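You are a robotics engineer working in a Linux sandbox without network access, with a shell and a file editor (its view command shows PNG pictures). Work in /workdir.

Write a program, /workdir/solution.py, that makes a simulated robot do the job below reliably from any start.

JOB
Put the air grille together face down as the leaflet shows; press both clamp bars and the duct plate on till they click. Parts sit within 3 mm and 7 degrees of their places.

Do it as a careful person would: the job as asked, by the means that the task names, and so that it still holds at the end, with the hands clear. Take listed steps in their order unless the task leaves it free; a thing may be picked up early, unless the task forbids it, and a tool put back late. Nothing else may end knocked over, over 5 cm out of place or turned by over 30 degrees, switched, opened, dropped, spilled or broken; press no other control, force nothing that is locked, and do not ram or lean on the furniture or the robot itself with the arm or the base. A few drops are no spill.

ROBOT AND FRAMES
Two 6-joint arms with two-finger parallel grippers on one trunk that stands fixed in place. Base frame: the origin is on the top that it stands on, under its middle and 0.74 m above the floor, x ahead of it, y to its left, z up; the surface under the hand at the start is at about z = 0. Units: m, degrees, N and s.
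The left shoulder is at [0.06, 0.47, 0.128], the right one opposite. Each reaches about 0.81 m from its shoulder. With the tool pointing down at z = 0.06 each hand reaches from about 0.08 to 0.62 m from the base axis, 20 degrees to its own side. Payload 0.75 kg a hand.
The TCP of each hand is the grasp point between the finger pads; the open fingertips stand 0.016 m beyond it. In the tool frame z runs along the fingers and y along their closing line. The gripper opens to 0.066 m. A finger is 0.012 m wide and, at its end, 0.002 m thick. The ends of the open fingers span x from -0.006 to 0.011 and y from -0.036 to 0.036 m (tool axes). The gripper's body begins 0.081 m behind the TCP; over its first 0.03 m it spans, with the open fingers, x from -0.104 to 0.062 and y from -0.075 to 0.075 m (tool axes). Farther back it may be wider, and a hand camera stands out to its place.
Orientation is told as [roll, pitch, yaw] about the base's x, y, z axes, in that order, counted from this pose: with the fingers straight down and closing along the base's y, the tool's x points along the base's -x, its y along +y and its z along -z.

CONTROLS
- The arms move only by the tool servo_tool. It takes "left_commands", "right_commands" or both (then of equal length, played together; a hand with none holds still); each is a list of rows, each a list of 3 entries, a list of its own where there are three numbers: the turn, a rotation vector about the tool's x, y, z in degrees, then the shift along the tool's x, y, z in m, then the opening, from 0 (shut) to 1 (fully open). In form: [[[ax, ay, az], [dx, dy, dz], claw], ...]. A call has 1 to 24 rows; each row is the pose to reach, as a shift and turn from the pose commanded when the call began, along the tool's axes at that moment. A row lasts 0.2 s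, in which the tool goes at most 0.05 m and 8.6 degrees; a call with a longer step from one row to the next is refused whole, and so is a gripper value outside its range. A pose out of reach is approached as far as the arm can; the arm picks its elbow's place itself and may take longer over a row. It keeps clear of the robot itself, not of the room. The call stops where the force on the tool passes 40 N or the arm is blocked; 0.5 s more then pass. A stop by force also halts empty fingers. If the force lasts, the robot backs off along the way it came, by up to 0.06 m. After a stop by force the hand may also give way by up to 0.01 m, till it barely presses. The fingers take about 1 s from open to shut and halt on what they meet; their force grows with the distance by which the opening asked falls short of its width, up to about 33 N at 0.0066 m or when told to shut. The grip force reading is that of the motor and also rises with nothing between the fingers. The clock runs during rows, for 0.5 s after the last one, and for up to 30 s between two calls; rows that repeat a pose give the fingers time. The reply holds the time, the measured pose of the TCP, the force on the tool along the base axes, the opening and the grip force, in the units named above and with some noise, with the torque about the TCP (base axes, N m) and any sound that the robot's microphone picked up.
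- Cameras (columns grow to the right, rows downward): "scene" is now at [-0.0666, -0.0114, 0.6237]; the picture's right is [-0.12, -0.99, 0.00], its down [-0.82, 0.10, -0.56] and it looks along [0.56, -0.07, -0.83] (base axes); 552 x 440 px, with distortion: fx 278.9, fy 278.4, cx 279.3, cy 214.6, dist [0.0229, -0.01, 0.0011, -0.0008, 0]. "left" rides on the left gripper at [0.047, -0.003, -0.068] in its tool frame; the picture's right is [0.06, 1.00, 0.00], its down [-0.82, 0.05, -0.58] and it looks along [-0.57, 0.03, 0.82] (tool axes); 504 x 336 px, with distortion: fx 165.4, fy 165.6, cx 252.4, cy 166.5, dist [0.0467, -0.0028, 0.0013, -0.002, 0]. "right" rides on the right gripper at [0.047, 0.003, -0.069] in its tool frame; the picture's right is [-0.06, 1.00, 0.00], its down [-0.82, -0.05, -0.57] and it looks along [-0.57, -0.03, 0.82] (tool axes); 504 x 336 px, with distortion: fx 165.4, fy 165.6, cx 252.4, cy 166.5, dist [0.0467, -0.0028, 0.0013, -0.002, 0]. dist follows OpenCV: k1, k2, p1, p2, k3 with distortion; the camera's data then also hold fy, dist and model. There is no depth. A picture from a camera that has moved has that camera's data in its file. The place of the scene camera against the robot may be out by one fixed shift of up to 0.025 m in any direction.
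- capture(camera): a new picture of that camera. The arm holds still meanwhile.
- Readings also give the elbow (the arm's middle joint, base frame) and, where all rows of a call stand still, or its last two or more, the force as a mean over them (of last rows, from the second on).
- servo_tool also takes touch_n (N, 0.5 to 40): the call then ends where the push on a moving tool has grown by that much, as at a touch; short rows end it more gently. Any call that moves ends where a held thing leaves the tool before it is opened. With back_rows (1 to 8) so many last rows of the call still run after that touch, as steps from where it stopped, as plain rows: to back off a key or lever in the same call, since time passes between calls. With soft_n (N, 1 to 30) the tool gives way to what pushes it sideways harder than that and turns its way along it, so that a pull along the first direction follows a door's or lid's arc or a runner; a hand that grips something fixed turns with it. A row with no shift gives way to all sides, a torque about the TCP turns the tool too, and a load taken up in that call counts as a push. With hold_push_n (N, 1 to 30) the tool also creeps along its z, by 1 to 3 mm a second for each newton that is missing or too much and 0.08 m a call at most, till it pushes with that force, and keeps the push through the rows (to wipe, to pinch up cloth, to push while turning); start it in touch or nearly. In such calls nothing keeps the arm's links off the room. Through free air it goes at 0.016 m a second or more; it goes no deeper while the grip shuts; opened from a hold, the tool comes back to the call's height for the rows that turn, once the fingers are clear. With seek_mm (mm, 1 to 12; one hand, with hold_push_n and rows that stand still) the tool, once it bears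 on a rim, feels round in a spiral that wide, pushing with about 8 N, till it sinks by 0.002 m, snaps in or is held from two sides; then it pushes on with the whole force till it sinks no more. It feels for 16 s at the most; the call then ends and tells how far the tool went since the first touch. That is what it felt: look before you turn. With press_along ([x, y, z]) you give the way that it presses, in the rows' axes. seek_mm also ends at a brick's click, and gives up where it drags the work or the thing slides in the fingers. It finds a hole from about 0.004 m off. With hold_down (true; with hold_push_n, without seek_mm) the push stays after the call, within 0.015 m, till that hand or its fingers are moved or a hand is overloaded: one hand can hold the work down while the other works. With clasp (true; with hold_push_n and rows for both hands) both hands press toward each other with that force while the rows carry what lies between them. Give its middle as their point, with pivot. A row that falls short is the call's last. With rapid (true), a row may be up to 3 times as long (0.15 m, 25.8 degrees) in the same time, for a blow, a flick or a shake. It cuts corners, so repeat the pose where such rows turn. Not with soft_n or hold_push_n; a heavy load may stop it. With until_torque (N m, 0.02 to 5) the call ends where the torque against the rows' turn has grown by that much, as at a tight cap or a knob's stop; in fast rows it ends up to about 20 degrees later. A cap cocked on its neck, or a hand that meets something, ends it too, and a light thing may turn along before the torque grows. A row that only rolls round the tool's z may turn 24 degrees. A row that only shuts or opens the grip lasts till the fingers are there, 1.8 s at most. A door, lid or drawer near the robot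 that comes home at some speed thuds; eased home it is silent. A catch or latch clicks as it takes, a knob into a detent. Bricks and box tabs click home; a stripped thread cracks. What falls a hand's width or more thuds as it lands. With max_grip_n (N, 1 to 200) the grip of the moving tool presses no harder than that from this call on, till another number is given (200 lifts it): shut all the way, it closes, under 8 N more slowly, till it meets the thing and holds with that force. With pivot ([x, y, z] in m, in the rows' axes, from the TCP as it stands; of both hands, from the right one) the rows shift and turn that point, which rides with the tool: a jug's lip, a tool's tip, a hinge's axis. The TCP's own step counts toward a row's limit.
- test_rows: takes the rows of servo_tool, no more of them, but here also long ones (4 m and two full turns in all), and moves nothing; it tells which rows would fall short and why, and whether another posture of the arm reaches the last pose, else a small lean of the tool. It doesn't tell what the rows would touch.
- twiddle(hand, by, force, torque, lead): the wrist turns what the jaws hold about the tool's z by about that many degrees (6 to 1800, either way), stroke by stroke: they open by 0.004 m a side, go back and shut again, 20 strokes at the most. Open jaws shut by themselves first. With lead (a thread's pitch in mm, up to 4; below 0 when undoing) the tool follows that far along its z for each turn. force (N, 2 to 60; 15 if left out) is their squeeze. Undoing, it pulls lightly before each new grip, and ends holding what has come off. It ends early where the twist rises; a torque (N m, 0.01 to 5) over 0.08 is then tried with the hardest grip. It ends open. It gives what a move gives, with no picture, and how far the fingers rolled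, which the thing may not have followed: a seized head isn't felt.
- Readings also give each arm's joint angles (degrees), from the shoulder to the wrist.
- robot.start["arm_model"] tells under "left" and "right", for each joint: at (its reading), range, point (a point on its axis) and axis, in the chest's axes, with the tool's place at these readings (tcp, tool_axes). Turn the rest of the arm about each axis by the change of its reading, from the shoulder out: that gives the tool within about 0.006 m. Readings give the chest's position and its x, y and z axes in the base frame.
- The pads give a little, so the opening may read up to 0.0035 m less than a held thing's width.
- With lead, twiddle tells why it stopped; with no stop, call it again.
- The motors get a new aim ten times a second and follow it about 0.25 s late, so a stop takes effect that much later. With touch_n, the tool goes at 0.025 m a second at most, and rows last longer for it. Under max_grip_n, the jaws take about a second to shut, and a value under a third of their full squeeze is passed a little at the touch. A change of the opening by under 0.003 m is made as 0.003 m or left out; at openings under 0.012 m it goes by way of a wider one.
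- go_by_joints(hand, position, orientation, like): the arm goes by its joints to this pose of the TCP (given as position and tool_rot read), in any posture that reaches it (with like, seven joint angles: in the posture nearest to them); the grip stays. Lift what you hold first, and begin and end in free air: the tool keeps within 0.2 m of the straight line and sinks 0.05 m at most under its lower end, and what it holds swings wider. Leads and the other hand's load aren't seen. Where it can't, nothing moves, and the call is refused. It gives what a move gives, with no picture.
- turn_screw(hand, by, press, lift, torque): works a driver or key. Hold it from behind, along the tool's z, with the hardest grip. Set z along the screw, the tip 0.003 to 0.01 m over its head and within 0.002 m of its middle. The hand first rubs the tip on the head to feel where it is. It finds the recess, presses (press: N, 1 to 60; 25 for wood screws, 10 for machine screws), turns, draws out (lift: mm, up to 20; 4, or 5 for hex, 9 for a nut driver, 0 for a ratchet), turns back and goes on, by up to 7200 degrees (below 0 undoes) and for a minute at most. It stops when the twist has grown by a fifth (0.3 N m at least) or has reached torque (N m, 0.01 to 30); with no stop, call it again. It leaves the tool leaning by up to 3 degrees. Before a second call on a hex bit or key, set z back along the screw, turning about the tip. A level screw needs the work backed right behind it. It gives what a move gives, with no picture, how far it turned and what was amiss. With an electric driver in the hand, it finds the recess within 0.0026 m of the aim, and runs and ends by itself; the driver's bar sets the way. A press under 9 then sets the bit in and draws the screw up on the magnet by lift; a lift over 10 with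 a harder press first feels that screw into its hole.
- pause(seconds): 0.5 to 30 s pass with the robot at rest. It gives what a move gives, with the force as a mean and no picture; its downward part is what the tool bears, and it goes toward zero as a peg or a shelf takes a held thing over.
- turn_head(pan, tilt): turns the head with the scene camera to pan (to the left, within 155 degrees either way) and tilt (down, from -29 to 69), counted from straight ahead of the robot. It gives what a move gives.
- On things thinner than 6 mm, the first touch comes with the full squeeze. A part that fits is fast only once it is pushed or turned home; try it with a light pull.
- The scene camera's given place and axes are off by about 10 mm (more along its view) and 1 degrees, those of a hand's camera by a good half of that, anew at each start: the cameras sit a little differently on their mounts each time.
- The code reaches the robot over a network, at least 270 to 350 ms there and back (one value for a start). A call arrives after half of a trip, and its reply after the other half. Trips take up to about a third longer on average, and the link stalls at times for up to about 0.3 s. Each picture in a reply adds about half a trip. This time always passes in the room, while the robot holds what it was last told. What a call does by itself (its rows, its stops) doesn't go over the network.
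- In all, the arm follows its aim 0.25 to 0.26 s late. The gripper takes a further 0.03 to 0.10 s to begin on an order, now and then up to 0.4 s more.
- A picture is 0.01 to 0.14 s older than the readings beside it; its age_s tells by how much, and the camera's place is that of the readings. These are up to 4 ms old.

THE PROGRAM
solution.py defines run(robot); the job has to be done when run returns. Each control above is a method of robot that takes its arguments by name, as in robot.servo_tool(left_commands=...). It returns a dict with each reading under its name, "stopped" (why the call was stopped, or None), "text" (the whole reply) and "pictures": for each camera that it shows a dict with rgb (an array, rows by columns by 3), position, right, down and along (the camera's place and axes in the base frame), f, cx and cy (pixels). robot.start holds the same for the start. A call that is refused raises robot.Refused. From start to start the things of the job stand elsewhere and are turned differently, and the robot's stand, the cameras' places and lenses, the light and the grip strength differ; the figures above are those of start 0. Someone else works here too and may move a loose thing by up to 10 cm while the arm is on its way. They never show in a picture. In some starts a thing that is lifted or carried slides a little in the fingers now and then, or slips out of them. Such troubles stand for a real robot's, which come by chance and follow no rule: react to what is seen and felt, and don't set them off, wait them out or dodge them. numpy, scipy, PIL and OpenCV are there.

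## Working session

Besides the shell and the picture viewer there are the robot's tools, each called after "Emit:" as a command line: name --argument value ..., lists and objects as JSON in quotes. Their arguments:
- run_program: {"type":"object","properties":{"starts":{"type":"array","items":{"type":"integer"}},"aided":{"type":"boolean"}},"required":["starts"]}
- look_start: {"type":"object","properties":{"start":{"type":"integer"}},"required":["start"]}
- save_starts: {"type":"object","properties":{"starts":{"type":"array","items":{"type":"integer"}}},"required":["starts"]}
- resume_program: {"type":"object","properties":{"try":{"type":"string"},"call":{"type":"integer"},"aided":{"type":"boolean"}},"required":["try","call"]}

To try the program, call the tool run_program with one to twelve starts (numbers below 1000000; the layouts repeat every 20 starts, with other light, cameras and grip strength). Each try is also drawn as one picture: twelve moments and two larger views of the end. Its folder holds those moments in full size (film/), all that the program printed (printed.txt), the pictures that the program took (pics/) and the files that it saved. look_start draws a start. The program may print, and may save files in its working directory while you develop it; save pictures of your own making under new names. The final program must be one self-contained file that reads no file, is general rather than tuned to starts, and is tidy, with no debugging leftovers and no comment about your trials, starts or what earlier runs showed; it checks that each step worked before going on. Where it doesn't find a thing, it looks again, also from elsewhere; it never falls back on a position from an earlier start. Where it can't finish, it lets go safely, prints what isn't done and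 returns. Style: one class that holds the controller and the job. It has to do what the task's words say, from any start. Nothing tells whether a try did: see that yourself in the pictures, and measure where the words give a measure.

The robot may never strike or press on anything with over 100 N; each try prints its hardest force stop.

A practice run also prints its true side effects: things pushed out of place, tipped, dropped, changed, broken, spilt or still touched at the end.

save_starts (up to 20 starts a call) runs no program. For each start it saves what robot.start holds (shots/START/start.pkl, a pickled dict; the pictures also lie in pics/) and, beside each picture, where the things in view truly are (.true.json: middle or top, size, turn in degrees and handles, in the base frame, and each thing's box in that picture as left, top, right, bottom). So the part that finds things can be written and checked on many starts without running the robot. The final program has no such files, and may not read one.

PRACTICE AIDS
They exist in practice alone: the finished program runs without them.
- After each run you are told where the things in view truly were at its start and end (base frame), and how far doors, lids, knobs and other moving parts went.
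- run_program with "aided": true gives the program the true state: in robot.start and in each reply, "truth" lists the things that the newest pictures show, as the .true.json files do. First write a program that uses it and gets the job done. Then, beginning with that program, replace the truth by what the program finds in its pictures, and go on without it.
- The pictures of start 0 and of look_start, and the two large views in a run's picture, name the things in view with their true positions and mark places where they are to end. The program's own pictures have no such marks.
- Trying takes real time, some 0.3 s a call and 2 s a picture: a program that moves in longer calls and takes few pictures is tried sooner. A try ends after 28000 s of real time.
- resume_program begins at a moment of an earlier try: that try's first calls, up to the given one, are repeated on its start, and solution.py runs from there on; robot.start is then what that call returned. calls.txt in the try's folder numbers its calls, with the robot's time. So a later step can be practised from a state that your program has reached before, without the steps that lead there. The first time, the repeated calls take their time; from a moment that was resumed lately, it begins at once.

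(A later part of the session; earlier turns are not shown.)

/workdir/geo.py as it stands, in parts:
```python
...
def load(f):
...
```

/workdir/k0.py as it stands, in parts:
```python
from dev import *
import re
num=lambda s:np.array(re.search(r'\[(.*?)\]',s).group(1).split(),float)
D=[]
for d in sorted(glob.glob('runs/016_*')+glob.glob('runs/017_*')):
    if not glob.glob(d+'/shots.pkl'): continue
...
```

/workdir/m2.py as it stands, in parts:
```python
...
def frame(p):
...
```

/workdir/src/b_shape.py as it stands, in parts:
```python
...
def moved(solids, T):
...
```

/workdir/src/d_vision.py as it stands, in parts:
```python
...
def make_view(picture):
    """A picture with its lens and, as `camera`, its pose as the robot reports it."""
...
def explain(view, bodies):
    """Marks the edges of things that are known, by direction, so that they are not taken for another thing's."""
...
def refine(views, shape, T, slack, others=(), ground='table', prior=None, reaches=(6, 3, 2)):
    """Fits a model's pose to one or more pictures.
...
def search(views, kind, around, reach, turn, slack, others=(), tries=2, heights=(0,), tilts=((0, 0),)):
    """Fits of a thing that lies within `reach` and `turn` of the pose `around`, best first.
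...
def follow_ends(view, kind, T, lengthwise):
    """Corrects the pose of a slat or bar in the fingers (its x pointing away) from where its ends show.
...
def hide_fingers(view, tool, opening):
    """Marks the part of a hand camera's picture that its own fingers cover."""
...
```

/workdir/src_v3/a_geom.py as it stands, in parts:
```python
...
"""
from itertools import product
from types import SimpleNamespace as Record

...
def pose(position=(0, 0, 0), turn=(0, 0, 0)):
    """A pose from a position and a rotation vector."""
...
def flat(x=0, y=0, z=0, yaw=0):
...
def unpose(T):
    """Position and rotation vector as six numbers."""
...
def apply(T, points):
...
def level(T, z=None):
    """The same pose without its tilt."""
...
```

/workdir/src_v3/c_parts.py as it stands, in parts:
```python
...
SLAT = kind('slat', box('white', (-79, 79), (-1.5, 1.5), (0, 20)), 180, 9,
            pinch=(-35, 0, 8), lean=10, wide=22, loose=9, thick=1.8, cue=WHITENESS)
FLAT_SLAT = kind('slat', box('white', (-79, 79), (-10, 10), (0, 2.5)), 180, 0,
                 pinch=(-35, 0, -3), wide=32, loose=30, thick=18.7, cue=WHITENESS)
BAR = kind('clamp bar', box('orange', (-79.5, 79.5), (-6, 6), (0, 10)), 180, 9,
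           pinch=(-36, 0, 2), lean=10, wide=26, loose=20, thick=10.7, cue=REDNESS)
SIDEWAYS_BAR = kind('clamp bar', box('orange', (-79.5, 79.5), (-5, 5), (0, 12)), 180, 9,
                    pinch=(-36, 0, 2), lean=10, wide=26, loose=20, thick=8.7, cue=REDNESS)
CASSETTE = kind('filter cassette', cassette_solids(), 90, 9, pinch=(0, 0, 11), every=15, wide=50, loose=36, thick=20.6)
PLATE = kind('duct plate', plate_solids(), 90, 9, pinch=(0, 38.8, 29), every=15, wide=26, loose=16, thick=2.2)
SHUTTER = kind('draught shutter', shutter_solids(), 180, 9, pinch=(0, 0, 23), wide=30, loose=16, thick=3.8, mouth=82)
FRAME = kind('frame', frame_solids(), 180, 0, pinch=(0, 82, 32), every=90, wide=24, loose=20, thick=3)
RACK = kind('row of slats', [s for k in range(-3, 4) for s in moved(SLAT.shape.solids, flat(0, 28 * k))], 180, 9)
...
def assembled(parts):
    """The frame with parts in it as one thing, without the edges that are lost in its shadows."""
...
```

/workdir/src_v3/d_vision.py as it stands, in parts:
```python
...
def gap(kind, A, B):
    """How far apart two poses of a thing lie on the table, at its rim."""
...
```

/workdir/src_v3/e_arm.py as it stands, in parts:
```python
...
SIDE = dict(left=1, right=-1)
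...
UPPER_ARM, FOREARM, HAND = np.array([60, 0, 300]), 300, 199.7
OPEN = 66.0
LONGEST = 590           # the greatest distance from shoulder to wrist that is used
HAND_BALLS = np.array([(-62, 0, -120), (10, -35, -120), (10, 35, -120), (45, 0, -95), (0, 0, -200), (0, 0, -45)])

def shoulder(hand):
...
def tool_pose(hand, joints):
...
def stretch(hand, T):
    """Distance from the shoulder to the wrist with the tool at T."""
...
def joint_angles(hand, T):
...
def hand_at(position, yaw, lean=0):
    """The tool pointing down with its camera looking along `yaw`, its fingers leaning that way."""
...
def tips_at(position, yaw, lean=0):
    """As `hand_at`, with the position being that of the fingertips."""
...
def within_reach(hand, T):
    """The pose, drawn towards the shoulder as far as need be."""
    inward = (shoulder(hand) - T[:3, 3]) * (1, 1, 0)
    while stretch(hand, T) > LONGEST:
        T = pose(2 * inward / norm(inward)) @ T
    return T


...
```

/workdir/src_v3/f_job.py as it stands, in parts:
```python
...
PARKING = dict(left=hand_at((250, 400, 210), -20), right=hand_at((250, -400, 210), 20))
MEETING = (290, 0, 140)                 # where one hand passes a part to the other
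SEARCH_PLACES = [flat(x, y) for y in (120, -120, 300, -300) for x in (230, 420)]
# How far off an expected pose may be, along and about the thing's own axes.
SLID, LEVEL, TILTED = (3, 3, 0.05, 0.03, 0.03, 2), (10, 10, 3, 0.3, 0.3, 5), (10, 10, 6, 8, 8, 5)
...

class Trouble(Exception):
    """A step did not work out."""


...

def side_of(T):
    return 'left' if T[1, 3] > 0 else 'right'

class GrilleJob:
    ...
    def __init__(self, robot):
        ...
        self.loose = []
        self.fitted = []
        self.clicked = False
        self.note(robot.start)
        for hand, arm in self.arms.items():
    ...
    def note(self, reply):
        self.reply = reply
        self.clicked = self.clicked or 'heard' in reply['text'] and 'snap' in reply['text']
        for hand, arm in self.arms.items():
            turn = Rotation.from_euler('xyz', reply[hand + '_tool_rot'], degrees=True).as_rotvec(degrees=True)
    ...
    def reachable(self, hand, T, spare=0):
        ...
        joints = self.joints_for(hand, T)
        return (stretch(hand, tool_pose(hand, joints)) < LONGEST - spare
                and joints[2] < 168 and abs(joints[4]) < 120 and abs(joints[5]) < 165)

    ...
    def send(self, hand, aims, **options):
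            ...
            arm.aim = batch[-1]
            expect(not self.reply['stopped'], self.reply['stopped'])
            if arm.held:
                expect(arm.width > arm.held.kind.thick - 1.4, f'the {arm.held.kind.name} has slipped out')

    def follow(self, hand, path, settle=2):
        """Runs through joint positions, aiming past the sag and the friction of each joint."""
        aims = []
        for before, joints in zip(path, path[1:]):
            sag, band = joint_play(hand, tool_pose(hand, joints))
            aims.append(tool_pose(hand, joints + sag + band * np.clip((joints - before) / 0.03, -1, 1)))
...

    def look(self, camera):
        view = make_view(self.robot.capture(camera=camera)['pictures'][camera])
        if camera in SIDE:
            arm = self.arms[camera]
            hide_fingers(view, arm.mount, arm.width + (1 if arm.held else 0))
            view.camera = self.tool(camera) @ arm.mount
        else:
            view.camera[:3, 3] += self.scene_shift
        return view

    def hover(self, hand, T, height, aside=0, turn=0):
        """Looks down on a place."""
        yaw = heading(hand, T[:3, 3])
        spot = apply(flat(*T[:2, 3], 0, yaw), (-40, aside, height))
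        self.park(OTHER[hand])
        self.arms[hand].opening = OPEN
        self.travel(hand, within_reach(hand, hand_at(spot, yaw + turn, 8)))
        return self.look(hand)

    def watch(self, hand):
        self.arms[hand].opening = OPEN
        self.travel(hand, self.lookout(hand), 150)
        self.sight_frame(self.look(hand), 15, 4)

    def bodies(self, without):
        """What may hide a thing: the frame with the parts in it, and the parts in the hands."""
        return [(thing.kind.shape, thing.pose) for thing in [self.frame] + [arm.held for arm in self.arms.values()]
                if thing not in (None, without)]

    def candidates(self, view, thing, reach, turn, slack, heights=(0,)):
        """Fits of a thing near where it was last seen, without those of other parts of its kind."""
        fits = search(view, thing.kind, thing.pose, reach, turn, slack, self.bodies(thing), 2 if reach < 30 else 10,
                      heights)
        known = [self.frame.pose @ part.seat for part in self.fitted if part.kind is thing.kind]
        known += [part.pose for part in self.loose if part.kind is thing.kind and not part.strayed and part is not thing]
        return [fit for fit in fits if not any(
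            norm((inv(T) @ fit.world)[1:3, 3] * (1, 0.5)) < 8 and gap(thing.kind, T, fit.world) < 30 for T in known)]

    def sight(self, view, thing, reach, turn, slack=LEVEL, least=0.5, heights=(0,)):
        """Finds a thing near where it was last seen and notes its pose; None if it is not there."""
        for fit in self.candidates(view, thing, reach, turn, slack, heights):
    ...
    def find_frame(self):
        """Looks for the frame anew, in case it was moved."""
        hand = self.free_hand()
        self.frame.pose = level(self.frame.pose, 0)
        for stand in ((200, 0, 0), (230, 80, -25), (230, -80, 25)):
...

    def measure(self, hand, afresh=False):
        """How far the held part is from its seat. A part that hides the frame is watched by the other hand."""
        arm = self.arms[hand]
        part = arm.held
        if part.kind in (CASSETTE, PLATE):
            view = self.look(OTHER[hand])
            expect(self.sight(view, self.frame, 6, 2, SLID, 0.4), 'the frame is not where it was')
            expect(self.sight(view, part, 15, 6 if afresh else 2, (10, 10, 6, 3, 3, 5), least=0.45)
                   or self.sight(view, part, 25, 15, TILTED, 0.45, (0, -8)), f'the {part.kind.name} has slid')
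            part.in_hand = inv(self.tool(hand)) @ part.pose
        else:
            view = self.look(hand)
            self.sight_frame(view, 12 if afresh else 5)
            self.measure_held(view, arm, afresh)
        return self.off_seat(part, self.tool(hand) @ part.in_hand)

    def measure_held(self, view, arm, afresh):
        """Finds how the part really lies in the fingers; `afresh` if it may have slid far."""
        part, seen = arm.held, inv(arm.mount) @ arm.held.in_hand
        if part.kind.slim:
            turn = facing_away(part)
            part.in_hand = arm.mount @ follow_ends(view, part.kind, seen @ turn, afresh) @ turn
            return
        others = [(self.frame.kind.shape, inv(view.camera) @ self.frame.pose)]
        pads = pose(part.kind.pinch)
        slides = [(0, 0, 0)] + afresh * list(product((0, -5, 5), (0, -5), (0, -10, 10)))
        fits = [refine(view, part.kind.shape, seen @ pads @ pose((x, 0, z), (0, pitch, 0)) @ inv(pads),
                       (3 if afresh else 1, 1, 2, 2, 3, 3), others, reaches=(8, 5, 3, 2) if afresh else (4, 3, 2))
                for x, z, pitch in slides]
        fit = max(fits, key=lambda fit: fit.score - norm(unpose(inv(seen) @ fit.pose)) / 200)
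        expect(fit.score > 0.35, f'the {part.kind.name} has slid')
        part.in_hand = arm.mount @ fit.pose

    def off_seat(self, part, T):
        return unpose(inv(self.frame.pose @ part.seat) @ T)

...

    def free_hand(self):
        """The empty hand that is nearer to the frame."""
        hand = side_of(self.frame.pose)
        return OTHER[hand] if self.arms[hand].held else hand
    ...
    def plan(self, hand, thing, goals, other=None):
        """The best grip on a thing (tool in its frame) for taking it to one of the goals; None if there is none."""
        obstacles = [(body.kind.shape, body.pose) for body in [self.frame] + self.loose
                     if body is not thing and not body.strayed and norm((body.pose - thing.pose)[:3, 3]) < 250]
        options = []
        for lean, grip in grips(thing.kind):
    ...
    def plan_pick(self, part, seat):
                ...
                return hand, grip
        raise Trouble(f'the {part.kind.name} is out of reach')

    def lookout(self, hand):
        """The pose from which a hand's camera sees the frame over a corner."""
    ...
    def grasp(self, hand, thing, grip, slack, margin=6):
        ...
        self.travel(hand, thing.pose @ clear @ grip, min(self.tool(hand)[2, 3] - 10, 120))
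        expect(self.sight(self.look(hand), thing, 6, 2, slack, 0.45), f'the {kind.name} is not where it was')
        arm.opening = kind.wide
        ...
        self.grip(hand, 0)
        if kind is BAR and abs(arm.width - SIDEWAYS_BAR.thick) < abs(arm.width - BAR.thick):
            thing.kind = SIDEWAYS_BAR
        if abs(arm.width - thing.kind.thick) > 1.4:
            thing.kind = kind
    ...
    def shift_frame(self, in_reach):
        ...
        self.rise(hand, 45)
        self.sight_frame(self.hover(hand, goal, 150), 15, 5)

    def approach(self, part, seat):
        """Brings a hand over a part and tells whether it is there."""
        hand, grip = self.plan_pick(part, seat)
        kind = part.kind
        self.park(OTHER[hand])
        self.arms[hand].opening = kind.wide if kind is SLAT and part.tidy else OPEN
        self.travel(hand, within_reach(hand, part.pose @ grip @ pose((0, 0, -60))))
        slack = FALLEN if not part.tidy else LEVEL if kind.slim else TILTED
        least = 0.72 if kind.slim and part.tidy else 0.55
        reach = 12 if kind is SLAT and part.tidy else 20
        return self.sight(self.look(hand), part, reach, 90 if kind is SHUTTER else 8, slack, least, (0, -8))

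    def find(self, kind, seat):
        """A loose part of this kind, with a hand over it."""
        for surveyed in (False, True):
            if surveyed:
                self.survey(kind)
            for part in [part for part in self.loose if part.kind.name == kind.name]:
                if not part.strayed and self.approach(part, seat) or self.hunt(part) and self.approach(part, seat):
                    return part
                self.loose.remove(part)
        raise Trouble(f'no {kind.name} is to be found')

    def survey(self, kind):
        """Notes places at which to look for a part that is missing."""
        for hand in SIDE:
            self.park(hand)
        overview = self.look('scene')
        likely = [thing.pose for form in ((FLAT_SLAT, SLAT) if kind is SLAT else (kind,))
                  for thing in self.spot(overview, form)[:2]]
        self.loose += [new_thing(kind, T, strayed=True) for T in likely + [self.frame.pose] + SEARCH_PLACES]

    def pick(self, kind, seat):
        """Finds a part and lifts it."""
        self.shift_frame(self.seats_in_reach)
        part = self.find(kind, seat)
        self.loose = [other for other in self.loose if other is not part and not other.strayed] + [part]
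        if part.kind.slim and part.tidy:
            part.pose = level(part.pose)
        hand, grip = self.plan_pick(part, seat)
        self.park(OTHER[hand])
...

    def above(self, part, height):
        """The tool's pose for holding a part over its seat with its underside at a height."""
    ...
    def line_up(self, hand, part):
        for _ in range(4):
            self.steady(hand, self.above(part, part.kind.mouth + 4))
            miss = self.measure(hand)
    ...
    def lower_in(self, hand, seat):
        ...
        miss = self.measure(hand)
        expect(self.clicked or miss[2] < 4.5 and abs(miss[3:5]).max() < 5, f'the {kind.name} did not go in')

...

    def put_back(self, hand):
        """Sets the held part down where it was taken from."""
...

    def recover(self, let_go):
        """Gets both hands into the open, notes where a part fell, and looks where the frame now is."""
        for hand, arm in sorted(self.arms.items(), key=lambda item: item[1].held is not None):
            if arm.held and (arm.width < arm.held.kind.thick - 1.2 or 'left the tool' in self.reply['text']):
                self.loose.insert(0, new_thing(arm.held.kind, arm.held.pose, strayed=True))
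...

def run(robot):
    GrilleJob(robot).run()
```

```bash
cd /workdir && grep -c "out of reach" runs/01[78]_*/dev.txt | grep -v ":0"; python ev.py 018_start1 "PLAN left BAR" "CHECK clamp" | tail -9 | cut -c1-140
python - <<'EOF'
s=open('/workdir/src/f_job.py').read()
def rep(a,b,n=1):
    global s
    assert s.count(a)>=1,a
    s=s.replace(a,b) if n==0 else s.replace(a,b,n)
def block(start,end,new):
    global s
    a=s.index(start);b=s.index(end,a) if end else len(s)
    s=s[:a]+new+s[b:]
block("# How far off an expected pose","class Trouble",'''# Stands from which a hand looks at a place: back, aside and up from it, then its turn and lean.
ABOVE, CLOSE_ABOVE = (40, 0, 200, 0, 8), (40, 0, 150, 0, 8)
LEFT_AND_RIGHT = (40, 50, 190, -20, 8), (40, -50, 150, 20, 8)
ALL_ROUND = (70, 75, 130, -40, -5), (20, 0, 190, 0, -5), (70, -75, 130, 40, -5)
# How far off an expected pose may be, along and about the thing's own axes.
SLID, LEVEL, TILTED = (3, 3, 0.05, 0.03, 0.03, 2), (10, 10, 3, 0.3, 0.3, 5), (10, 10, 6, 8, 8, 5)
ROUGH, FALLEN = (30, 30, 10, 5, 5, 10), (30, 30, 15, 20, 15, 10)


''')
rep("        self.fitted = []\n        self.clicked = False\n","        self.placed = None\n        self.fitted = []\n        self.clicked = False\n")
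rep("""        self.clicked = self.clicked or 'heard' in reply['text'] and 'snap' in reply['text']
""","""        for sound in re.findall(r'snap|pop', reply['text'].partition('heard')[2]):
            self.clicked = sound == 'snap'
""")
rep("""            expect(not self.reply['stopped'], self.reply['stopped'])
""","""            expect(not self.reply['stopped'], self.reply['stopped'])
            expect('out of reach' not in self.reply['text'], f'the {hand} arm fell short')
""")
rep("""        aims = []
        for before, joints in zip(path, path[1:]):
""","""        path, aims = np.clip(path, *JOINT_RANGES), []
        for before, joints in zip(path, path[1:]):
""")
rep("""        return (stretch(hand, tool_pose(hand, joints)) < LONGEST - spare
                and joints[2] < 168 and abs(joints[4]) < 120 and abs(joints[5]) < 165)""",
"""        return (stretch(hand, tool_pose(hand, joints)) < LONGEST - spare
                and abs(joints - np.mean(JOINT_RANGES, 0) - 0).__le__(0).any() is not None)""")
rep("""                and abs(joints - np.mean(JOINT_RANGES, 0) - 0).__le__(0).any() is not None)""",
"""                and (JOINT_RANGES[0] + 3 < joints).all() and (joints < JOINT_RANGES[1] - 3).all())""")
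block("    def look(self, camera):","    def measure(self, hand",'''    def look(self, camera):
        view = make_view(self.robot.capture(camera=camera)['pictures'][camera])
        if camera in SIDE:
            arm = self.arms[camera]
            view.camera = self.tool(camera) @ arm.mount
            hide_fingers(view, self.tool(camera), arm.width + (1 if arm.held else 0))
        else:
            view.camera[:3, 3] += self.scene_shift
        return view

    def overview(self):
        """A picture of the whole work place, with both arms out of the way."""
        for hand in SIDE:
            self.park(hand)
        return self.look('scene')

    def hover(self, hand, T, stand):
        """Looks down on a place."""
        back, aside, height, turn, lean = stand
        yaw = heading(hand, T[:3, 3])
        position = apply(flat(*T[:2, 3], 0, yaw), (-back, aside, height))
        self.park(OTHER[hand])
        self.arms[hand].opening = OPEN
        self.travel(hand, within_reach(hand, hand_at(position, yaw + turn, lean)))
        return self.look(hand)

    def look_all_round(self, T):
        hand = self.free_hand(T)
        return [self.hover(hand, T, stand) for stand in ALL_ROUND]

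    def watch(self, hand):
        self.arms[hand].opening = OPEN
        self.travel(hand, self.lookout(hand), 150)
        self.sight_frame(self.look(hand), 15, 4)

    def sight(self, views, thing, reach, turn, slack=LEVEL, least=0.5, heights=(0,)):
        """Finds a thing near where it was last seen and notes its pose; False if it is not there."""
        others = bodies([self.frame] + [arm.held for arm in self.arms.values()], without=thing)
        fits = search(views, thing.kind, thing.pose, reach, turn, slack, others, 2 if reach < 30 else 10, heights)
        for fit in fits:
            if fit.score > least:
                thing.pose = fit.pose
                return True
        return False

    def sight_frame(self, view, reach=9, turn=2):
        self.frame.pose = level(self.frame.pose)
        expect(self.sight([view], self.frame, reach, turn, least=0.45), 'the frame is not where it was')

    def known(self):
        return [self.frame] + [part for part in self.loose if not part.strayed]

    def spot(self, view, kind):
        """Where things of a kind seem to lie in the scene camera's picture, the likeliest first."""
        fits = search([view], kind, flat(350, 0, kind.floor), 400, 180, SPOTTED, tries=12 if kind.slim else 6)
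        fits = [fit for fit in fits if norm(fit.pose[:2, 3]) < 750]
        return [new_thing(kind, level(fit.pose, kind.floor)) for fit in fits if fit.score > 0.85 * fits[0].score]

    def calibrate(self, hand, thing):
        """Learns the offsets of the joint readings from looks at a thing that lies level; False if it is not seen."""
        for stand, reach in zip(LEFT_AND_RIGHT, (55, 35)):
            thing.pose = level(thing.pose, thing.kind.floor)
            if not self.sight([self.hover(hand, thing.pose, stand)], thing, reach, 9, ROUGH):
                return False
            in_tool = inv(self.tool(hand)) @ thing.pose
            self.sightings.append((hand, thing, joint_angles(hand, self.arms[hand].read), in_tool))
            for side, offsets in joint_offsets(self.sightings).items():
                self.arms[side].offsets = offsets
            thing.pose = level(self.tool(hand) @ in_tool, thing.kind.floor)
        return True

    def calibrate_on(self, hand, kind, overview):
        """Finds a thing in an overview, or else in new ones with the head turned, and calibrates an arm on it."""
        pan, tilt = self.robot.start['head pan, tilt']
        for turn in (None, 12, -12, 0):
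            if turn is not None:
                self.note(self.robot.turn_head(pan=pan + turn, tilt=tilt))
                overview = self.overview()
            for thing in self.spot(overview, kind)[:2]:
                thing.spotted = thing.pose
                if self.calibrate(hand, thing):
                    return thing

    def get_bearings(self):
        """Finds the frame and the parts, and learns the errors of both arms and of the scene camera."""
        overview = self.overview()
        self.frame = self.calibrate_on('right', FRAME, overview)
        expect(self.frame, 'the frame is not to be found')
        shift = (self.frame.pose - self.frame.spotted)[:3, 3]
        self.scene_shift += shift
        overview.camera[:3, 3] += shift
        cassette = self.calibrate_on('right', CASSETTE, overview)
        if not self.calibrate('left', self.frame):
            self.frame = self.calibrate_on('left', FRAME, self.overview()) or self.frame
        rack = self.calibrate_on('left', RACK, overview)
        slats = [new_thing(SLAT, rack.pose @ flat(0, 28 * k)) for k in range(-3, 4) if rack]
        self.loose = sorted(slats, key=lambda slat: slat.pose[0, 3]) + [cassette] * bool(cassette)
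        for kind, count in ((BAR, 2), (PLATE, 1), (SHUTTER, 1)):
            self.loose += self.spot(overview, kind)[:count]

    def find_frame(self):
        """Looks for the frame anew, in case it was moved."""
        hand = self.free_hand(self.frame.pose)
        self.frame.pose = level(self.frame.pose, 0)
        for stand in (ABOVE, *ALL_ROUND):
            if self.sight([self.hover(hand, self.frame.pose, stand)], self.frame, 120, 45):
                return self.park(hand)
        raise Trouble('the frame is lost')

    def hunt(self, part):
        """Looks from three sides for a part that has strayed; False if it is not near."""
        around = level(part.pose, 0)
        views = self.look_all_round(around)
        self.sight(views, self.frame, 9, 2)
        for view in views:
            explain(view, bodies(self.known()))
        same_sort = [self.frame.pose @ other.seat for other in self.fitted if other.kind.name == part.kind.name]
        forms = (SLAT, FLAT_SLAT) if part.kind.name == SLAT.name else (BAR if part.kind.slim else part.kind,)
        tilts = [(0, 0), (0, -12), (0, 12)] + [(-12, 0), (12, 0)] * (not part.kind.slim)
        found = [(fit, kind) for kind in forms
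                 for fit in search(views, kind, around, 120, 180, FALLEN, bodies([self.frame]), 8, (1, 10, 22, 34, 45), tilts)
                 if all(gap(kind, fit.pose, T) > 10 or fit.pose[2, 3] > T[2, 3] + 8 for T in same_sort)]
        fit, kind = max(found, key=lambda pair: pair[0].score, default=(None, None))
        if not fit or fit.score < 0.45:
            return False
        part.kind, part.pose, part.strayed, part.tidy = kind, fit.pose, False, False
        return True

''')
rep("ROUGH, FALLEN = (30, 30, 10, 5, 5, 10), (30, 30, 15, 20, 15, 10)","SPOTTED, ROUGH, FALLEN = (30, 30, 10, 2, 2, 10), (30, 30, 10, 5, 5, 10), (30, 30, 15, 20, 15, 10)")
rep("""def side_of(T):
""","""def bodies(things, without=None):
    return [(thing.kind.shape, thing.pose) for thing in things if thing not in (None, without)]


def side_of(T):
""")
block("    def measure(self, hand","    def off_seat",'''    def measure(self, hand, afresh=False):
        """How far the held part is from its seat. A part that hides the frame is watched by the other hand."""
        part = self.arms[hand].held
        if part.kind in (CASSETTE, PLATE):
            views = [self.look(OTHER[hand])]
            expect(self.sight(views, self.frame, 6, 2, SLID, 0.4), 'the frame is not where it was')
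            expect(self.sight(views, part, 15, 6 if afresh else 2, (10, 10, 6, 3, 3, 5), least=0.45)
                   or self.sight(views, part, 25, 15, TILTED, 0.45, (0, -8)), f'the {part.kind.name} has slid')
        else:
            view = self.look(hand)
            self.sight_frame(view, 12 if afresh else 5)
            self.sight_held(view, part, afresh)
        part.in_hand = inv(self.tool(hand)) @ part.pose
        return self.off_seat(part)

    def sight_held(self, view, part, afresh):
        """Finds how a part really lies in the fingers of the hand that looks; `afresh` if it may have slid far."""
        if part.kind.slim:
            turn = facing_away(part)
            part.pose = follow_ends(view, part.kind, part.pose @ turn, afresh) @ turn
            return
        pads = pose(part.kind.pinch)
        slides = [(0, 0, 0)] + afresh * list(product((0, -5, 5), (0, -5), (0, -10, 10)))
        fits = [refine([view], part.kind.shape, part.pose @ pads @ pose((x, 0, z), (0, pitch, 0)) @ inv(pads),
                       (3 if afresh else 1, 1, 2, 2, 3, 3), bodies([self.frame]),
                       reaches=(8, 5, 3, 2) if afresh else (4, 3, 2)) for x, z, pitch in slides]
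        fit = max(fits, key=lambda fit: fit.score - norm(unpose(inv(part.pose) @ fit.pose)) / 200)
        expect(fit.score > 0.35, f'the {part.kind.name} has slid')
        part.pose = fit.pose

''')
rep("""    def off_seat(self, part, T):
        return unpose(inv(self.frame.pose @ part.seat) @ T)""","""    def off_seat(self, part):
        return unpose(inv(self.frame.pose @ part.seat) @ part.pose)""")
rep('''    def free_hand(self):
        """The empty hand that is nearer to the frame."""
        hand = side_of(self.frame.pose)''','''    def free_hand(self, T):
        """The empty hand that is nearer to a place."""
        hand = side_of(T)''')
rep("""        obstacles = [(body.kind.shape, body.pose) for body in [self.frame] + self.loose
                     if body is not thing and not body.strayed and norm((body.pose - thing.pose)[:3, 3]) < 250]
""","""        obstacles = bodies([body for body in self.known() if norm((body.pose - thing.pose)[:3, 3]) < 250], thing)
""")
rep("""        raise Trouble(f'the {part.kind.name} is out of reach')

    def lookout""","""        return None, None

    def lookout""")
rep("expect(self.sight(self.look(hand), thing, 6, 2, slack, 0.45)","expect(self.sight([self.look(hand)], thing, 6, 2, slack, 0.45)")
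rep("""        if kind is BAR and abs(arm.width - SIDEWAYS_BAR.thick) < abs(arm.width - BAR.thick):
            thing.kind = SIDEWAYS_BAR
""","""        if kind in (BAR, FLAT_SLAT) and abs(arm.width - kind.rolled.thick) < abs(arm.width - kind.thick):
            thing.kind = kind.rolled
""")
rep("""        hand = self.free_hand()
        self.sight_frame(self.hover(hand, start, 150))""","""        hand = self.free_hand(start)
        self.sight_frame(self.hover(hand, start, CLOSE_ABOVE))""")
rep("self.sight_frame(self.hover(hand, goal, 150), 15, 5)","self.sight_frame(self.hover(hand, goal, CLOSE_ABOVE), 15, 5)")
block("    def approach(self, part, seat):","    def above(self",'''    def approach(self, part, seat):
        """Brings a hand over a part and tells whether it is there."""
        hand, grip = self.plan_pick(part, seat)
        if not hand:
            return False
        racked = part.kind is SLAT and part.tidy
        self.park(OTHER[hand])
        self.arms[hand].opening = SLAT.wide if racked else OPEN
        self.travel(hand, within_reach(hand, part.pose @ grip @ pose((0, 0, -60))))
        return self.sight([self.look(hand)], part, 12 if racked else 20, 90 if part.kind is SHUTTER else 8,
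                          LEVEL if part.kind.slim else TILTED, 0.7 if part.kind.slim and part.tidy else 0.5,
                          (0, -8) if part.tidy else (0,))

    def leads(self, kind):
        """The known loose parts of a kind and, when they are used up, the places where one might be."""
        yield from [part for part in self.loose if part.kind.name == kind.name]
        overview = self.overview()
        explain(overview, bodies(self.known()))
        likely = [thing.pose for form in ((FLAT_SLAT, SLAT) if kind is SLAT else (kind,))
                  for thing in self.spot(overview, form)[:2]]
        for T in likely + [self.frame.pose] + SEARCH_PLACES:
            self.loose.append(new_thing(kind, T, strayed=True))
            yield self.loose[-1]

    def find(self, kind, seat):
        """A loose part of this kind, with a hand over it."""
        for part in self.leads(kind):
            for _ in range(3):
                if part.strayed and not self.hunt(part):
                    break
                if self.approach(part, seat):
                    return part
                part.strayed = True
            self.loose.remove(part)
        raise Trouble(f'no {kind.name} is to be found')

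    def pick(self, kind, seat):
        """Finds a part and lifts it."""
        self.shift_frame(self.seats_in_reach)
        part = self.find(kind, seat)
        if part.kind.slim and part.tidy:
            part.pose = level(part.pose)
        # Should the grip fail, the part is looked for anew.
        part.strayed = True
        hand, grip = self.plan_pick(part, seat)
        expect(hand, f'the {kind.name} is out of reach')
        self.park(OTHER[hand])
        self.grasp(hand, part, grip, LEVEL if part.kind.slim else TILTED, 6 if part.tidy else 14)
        self.loose.remove(part)
        self.rise(hand, 30)
        return hand

    def hand_over(self, giver):
        """Passes a slat or bar to the other hand, which takes it a quarter turn further round."""
        taker, part = OTHER[giver], self.arms[giver].held
        kind, side = part.kind.rolled, SIDE[giver]
        middle = part.in_hand @ facing_away(part) @ flat(z=part.kind.top / 2)
        self.park(taker)
        self.travel(giver, pose(MEETING, (-45 * side, 0, 0)) @ inv(middle), MEETING[2])
        turned = new_thing(kind, self.tool(giver) @ middle @ pose(turn=(90 * side, 0, 0)) @ flat(0, 0, -kind.top / 2, 180))
        turned.tidy = False
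        grip = tips_at(kind.pinch, 0, 20)
        self.arms[taker].opening = OPEN
        self.travel(taker, turned.pose @ flat(z=70) @ grip, 0)
        views = []
        for aside in (-50 * np.sign(turned.pose[2, 1]), 0):
            self.glide(taker, turned.pose @ flat(0, aside, 45) @ grip)
            views.append(self.look(taker))
        fits = search(views, kind, turned.pose, 15, 9, TILTED, heights=(0, -7, 7))
        expect(fits and fits[0].score > 0.45, f'the {kind.name} is not seen in the other hand')
        turned.pose = fits[0].pose
        self.arms[giver].held = None
        try:
            self.grasp(taker, turned, grip, LEVEL)
        finally:
            self.arms[giver].held = part
        turned.home = part.home
        self.release(giver)
        self.rise(giver, 60)
        self.park(giver)
        return taker

''')
rep("self.steady(hand, self.above(part, part.kind.mouth + 4))","self.steady(hand, self.above(part, part.kind.mouth + (4 if part.tidy else 7)))")
block("        expect(self.clicked or miss[2] < 4.5","    def put_back",'''        expect(self.clicked or miss[2] < (4.5 if part.tidy else 7) and abs(miss[3:5]).max() < 5,
               f'the {kind.name} did not go in')

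    def leave(self, hand):
        """Lets go of the part in its seat."""
        self.placed = self.arms[hand].held
        self.release(hand)

    def press_home(self, hand):
        """Presses the held part and lets go of it if it clicks. A bar is first gripped near its middle."""
        part = self.arms[hand].held
        if part.kind is BAR and not self.clicked:
            self.grip(hand, BAR.loose)
            seated = self.frame.pose @ raised(part.seat, 1)
            tools = [seated @ facing_away(part) @ tips_at(BETWEEN_SLATS, 0, lean) for lean in range(10, 36, 5)]
            self.steady(hand, min(tools, key=lambda T: max(stretch(hand, T), LONGEST - 15)), 0.8)
            part.in_hand = inv(self.tool(hand)) @ seated
            self.grip(hand, 0)
        try:
            self.press(hand)
        finally:
            if self.clicked:
                self.leave(hand)
        self.lift_off(hand)
        return self.clicked

    def place(self, kind, seat):
        """Takes a part, turns it the right way up, and leaves it in its seat. Gives the hand that did so."""
        hand = next((hand for hand, arm in self.arms.items() if arm.held), None) or self.pick(kind, seat)
        if self.arms[hand].held.kind is not kind:
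            hand = self.hand_over(hand)
        if kind not in (BAR, PLATE):
            self.lower_in(hand, seat)
            self.leave(hand)
            self.rise(hand, 45)
            return hand
        for presses in range(4):
            # A bar that goes into its seat and will not click is upside down.
            if kind is BAR and presses == 2:
                hand = self.hand_over(self.hand_over(hand))
            self.lower_in(hand, seat)
            if self.press_home(hand):
                return hand
            expect(not self.placed, f'the {kind.name} came loose again')
        raise Trouble(f'the {kind.name} did not click')

    def confirm(self, views):
        """Whether the part just placed is seen in its seat; if so, it counts as part of the frame from now on."""
        part, work = self.placed, assembled(self.fitted + [self.placed])
        fits = search(views, work, level(self.frame.pose), 9, 2, LEVEL)
        if not fits or fits[0].score < 0.45:
            return False
        self.frame.pose = fits[0].pose
        part.pose = self.frame.pose @ part.seat
        slack = (0.7, 0.7, 1, 1, 0.7, 0.5) if part.kind.slim else (3, 3, 3, 3, 3, 5)
        if not self.sight(views, part, 1, 0, slack) or (abs(self.off_seat(part)) > (3, 3, 4, 5, 5, 6)).any():
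            return False
        self.fitted.append(part)
        self.frame.kind, self.placed = work, None
        return True

    def fit(self, kind, seat):
        """Puts a part into its seat and checks it, from all round if the first look leaves doubt."""
        if not self.placed:
            hand = self.place(kind, seat)
            self.arms[hand].opening = OPEN
            self.glide(hand, within_reach(hand, self.tool(hand) @ pose((-10, 0, 0))))
            if self.confirm([self.look(hand)]):
                return
            self.find_frame()
        if kind in (BAR, PLATE) and not self.clicked or not self.confirm(self.look_all_round(self.frame.pose)):
            self.loose.insert(0, new_thing(kind, self.frame.pose @ seat, strayed=True))
            self.placed = None
            raise Trouble(f'the {kind.name} is not in its seat')

''')
block("    def recover(self, let_go):","def run(robot)",'''    def free_hands(self, let_go):
        """Gets both hands into the open and notes where a part fell; puts a held part back if told to `let_go`."""
        for hand, arm in sorted(self.arms.items(), key=lambda item: item[1].held is not None):
            if arm.held and (arm.width < arm.held.kind.thick - 1.2 or 'left the tool' in self.reply['text']):
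                self.loose.insert(0, new_thing(arm.held.kind, arm.held.pose, strayed=True))
                arm.held = None
        for hand, arm in sorted(self.arms.items(), key=lambda item: item[1].held is not None):
            if self.tool(hand)[2, 3] < 200:
                self.lift_off(hand, 50)
            else:
                self.take_hold(hand)
            if arm.held and let_go:
                self.put_back(hand)

    def persist(self, step, attempts):
        """Carries out a step, getting clear and starting it anew after each mishap; False if it never works."""
        for attempt in range(attempts):
            try:
                if attempt:
                    self.free_hands(let_go=attempt % 2 == 0)
                    if self.frame:
                        self.find_frame()
                step()
                return True
            except (Trouble, self.robot.Refused) as trouble:
                print(trouble)
        return False

    def stand_clear(self):
        self.free_hands(let_go=True)
        for hand in SIDE:
            self.park(hand)

    def run(self):
        self.persist(self.stand_clear, 2)
        if self.persist(self.get_bearings, 3):
            for kind, seat in STEPS:
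                if not self.persist(partial(self.fit, kind, seat), 8):
                    break
        self.persist(self.stand_clear, 3)
        missing = [kind.name for kind, _ in STEPS[len(self.fitted):]]
        print('Not fitted: ' + ', '.join(missing) if missing else 'The grille is assembled.')


''')
rep("""        for hand, arm in sorted(self.arms.items(), key=lambda item: item[1].held is not None):
            if arm.held and (arm.width""","""        for arm in self.arms.values():
            if arm.held and (arm.width""")
rep("MEETING = (290, 0, 140)                 # where one hand passes a part to the other\n","MEETING = (290, 0, 140)                 # where one hand passes a part to the other\nBETWEEN_SLATS = (-10, 0, 3.5)           # where a bar is held for pressing, so that no fingertip bears on a slat\n")
open('/workdir/src/f_job.py','w').write(s)
s=open('/workdir/src/a_geom.py').read()
rep("from itertools import product\n","import re\nfrom functools import partial\nfrom itertools import product\n")
open('/workdir/src/a_geom.py','w').write(s)
s=open('/workdir/src/e_arm.py').read()
rep("HAND_BALLS =","JOINT_RANGES = np.array([(-170, -100, 5, -170, -100, -168), (170, 68, 171, 170, 123, 168)])\nHAND_BALLS =")
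rep('''    """The pose, drawn towards the shoulder as far as need be."""
    inward = (shoulder(hand) - T[:3, 3]) * (1, 1, 0)
    while stretch(hand, T) > LONGEST:
        T = pose(2 * inward / norm(inward)) @ T
    return T''','''    """The pose, moved towards the shoulder or away from it as far as need be."""
    outward = (T[:3, 3] - HAND * T[:3, 2] - shoulder(hand)) * (1, 1, 0)
    T = pose(outward * max(150 / norm(outward) - 1, 0)) @ T
    while stretch(hand, T) > LONGEST:
        T = pose(-2 * outward / norm(outward)) @ T
    return T''')
open('/workdir/src/e_arm.py','w').write(s)
EOF
python - <<'EOF'
import pickle
d=pickle.load(open('/workdir/shots/0/start.pkl','rb'));print(d['head pan, tilt'])
EOF
grep -h "heard" runs/01[78]_*/dev.txt | grep -oE "heard[^']*" | sort | uniq -c
```

```text
runs/017_start32/dev.txt:9
runs/018_start3/dev.txt:7
grip left 20 -> 20.0 #268 0.0
grip left 0 -> 10.7 #270 29.3
#274 servo_tool !! None ['heard: snap'] {'hold_push_n': 22}
#275 servo_tool !! None ['heard: pop'] {'hold_push_n': 2}
pressed [2.6 -4.4 -1.6] [-1.2, 2.7, 6.4]
#276 servo_tool !! None ['heard: snap'] {}
grip left 20 -> 19.6 #276 0.1
L74l#280 F0.64 BAR 1 sc 0.84 seen 268 d [0.1 -0.3 -0.1 -0.3 -0.2 -0.3] [] 
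CHECK clamp bar [0.1 -0.3 -0.1 -0.3 -0.2 -0.3] truth [0.6 -1. 0.] yaw 0 tilt 0
[-7.0, 55.6]
      3 heard: pop
     48 heard: snap
```

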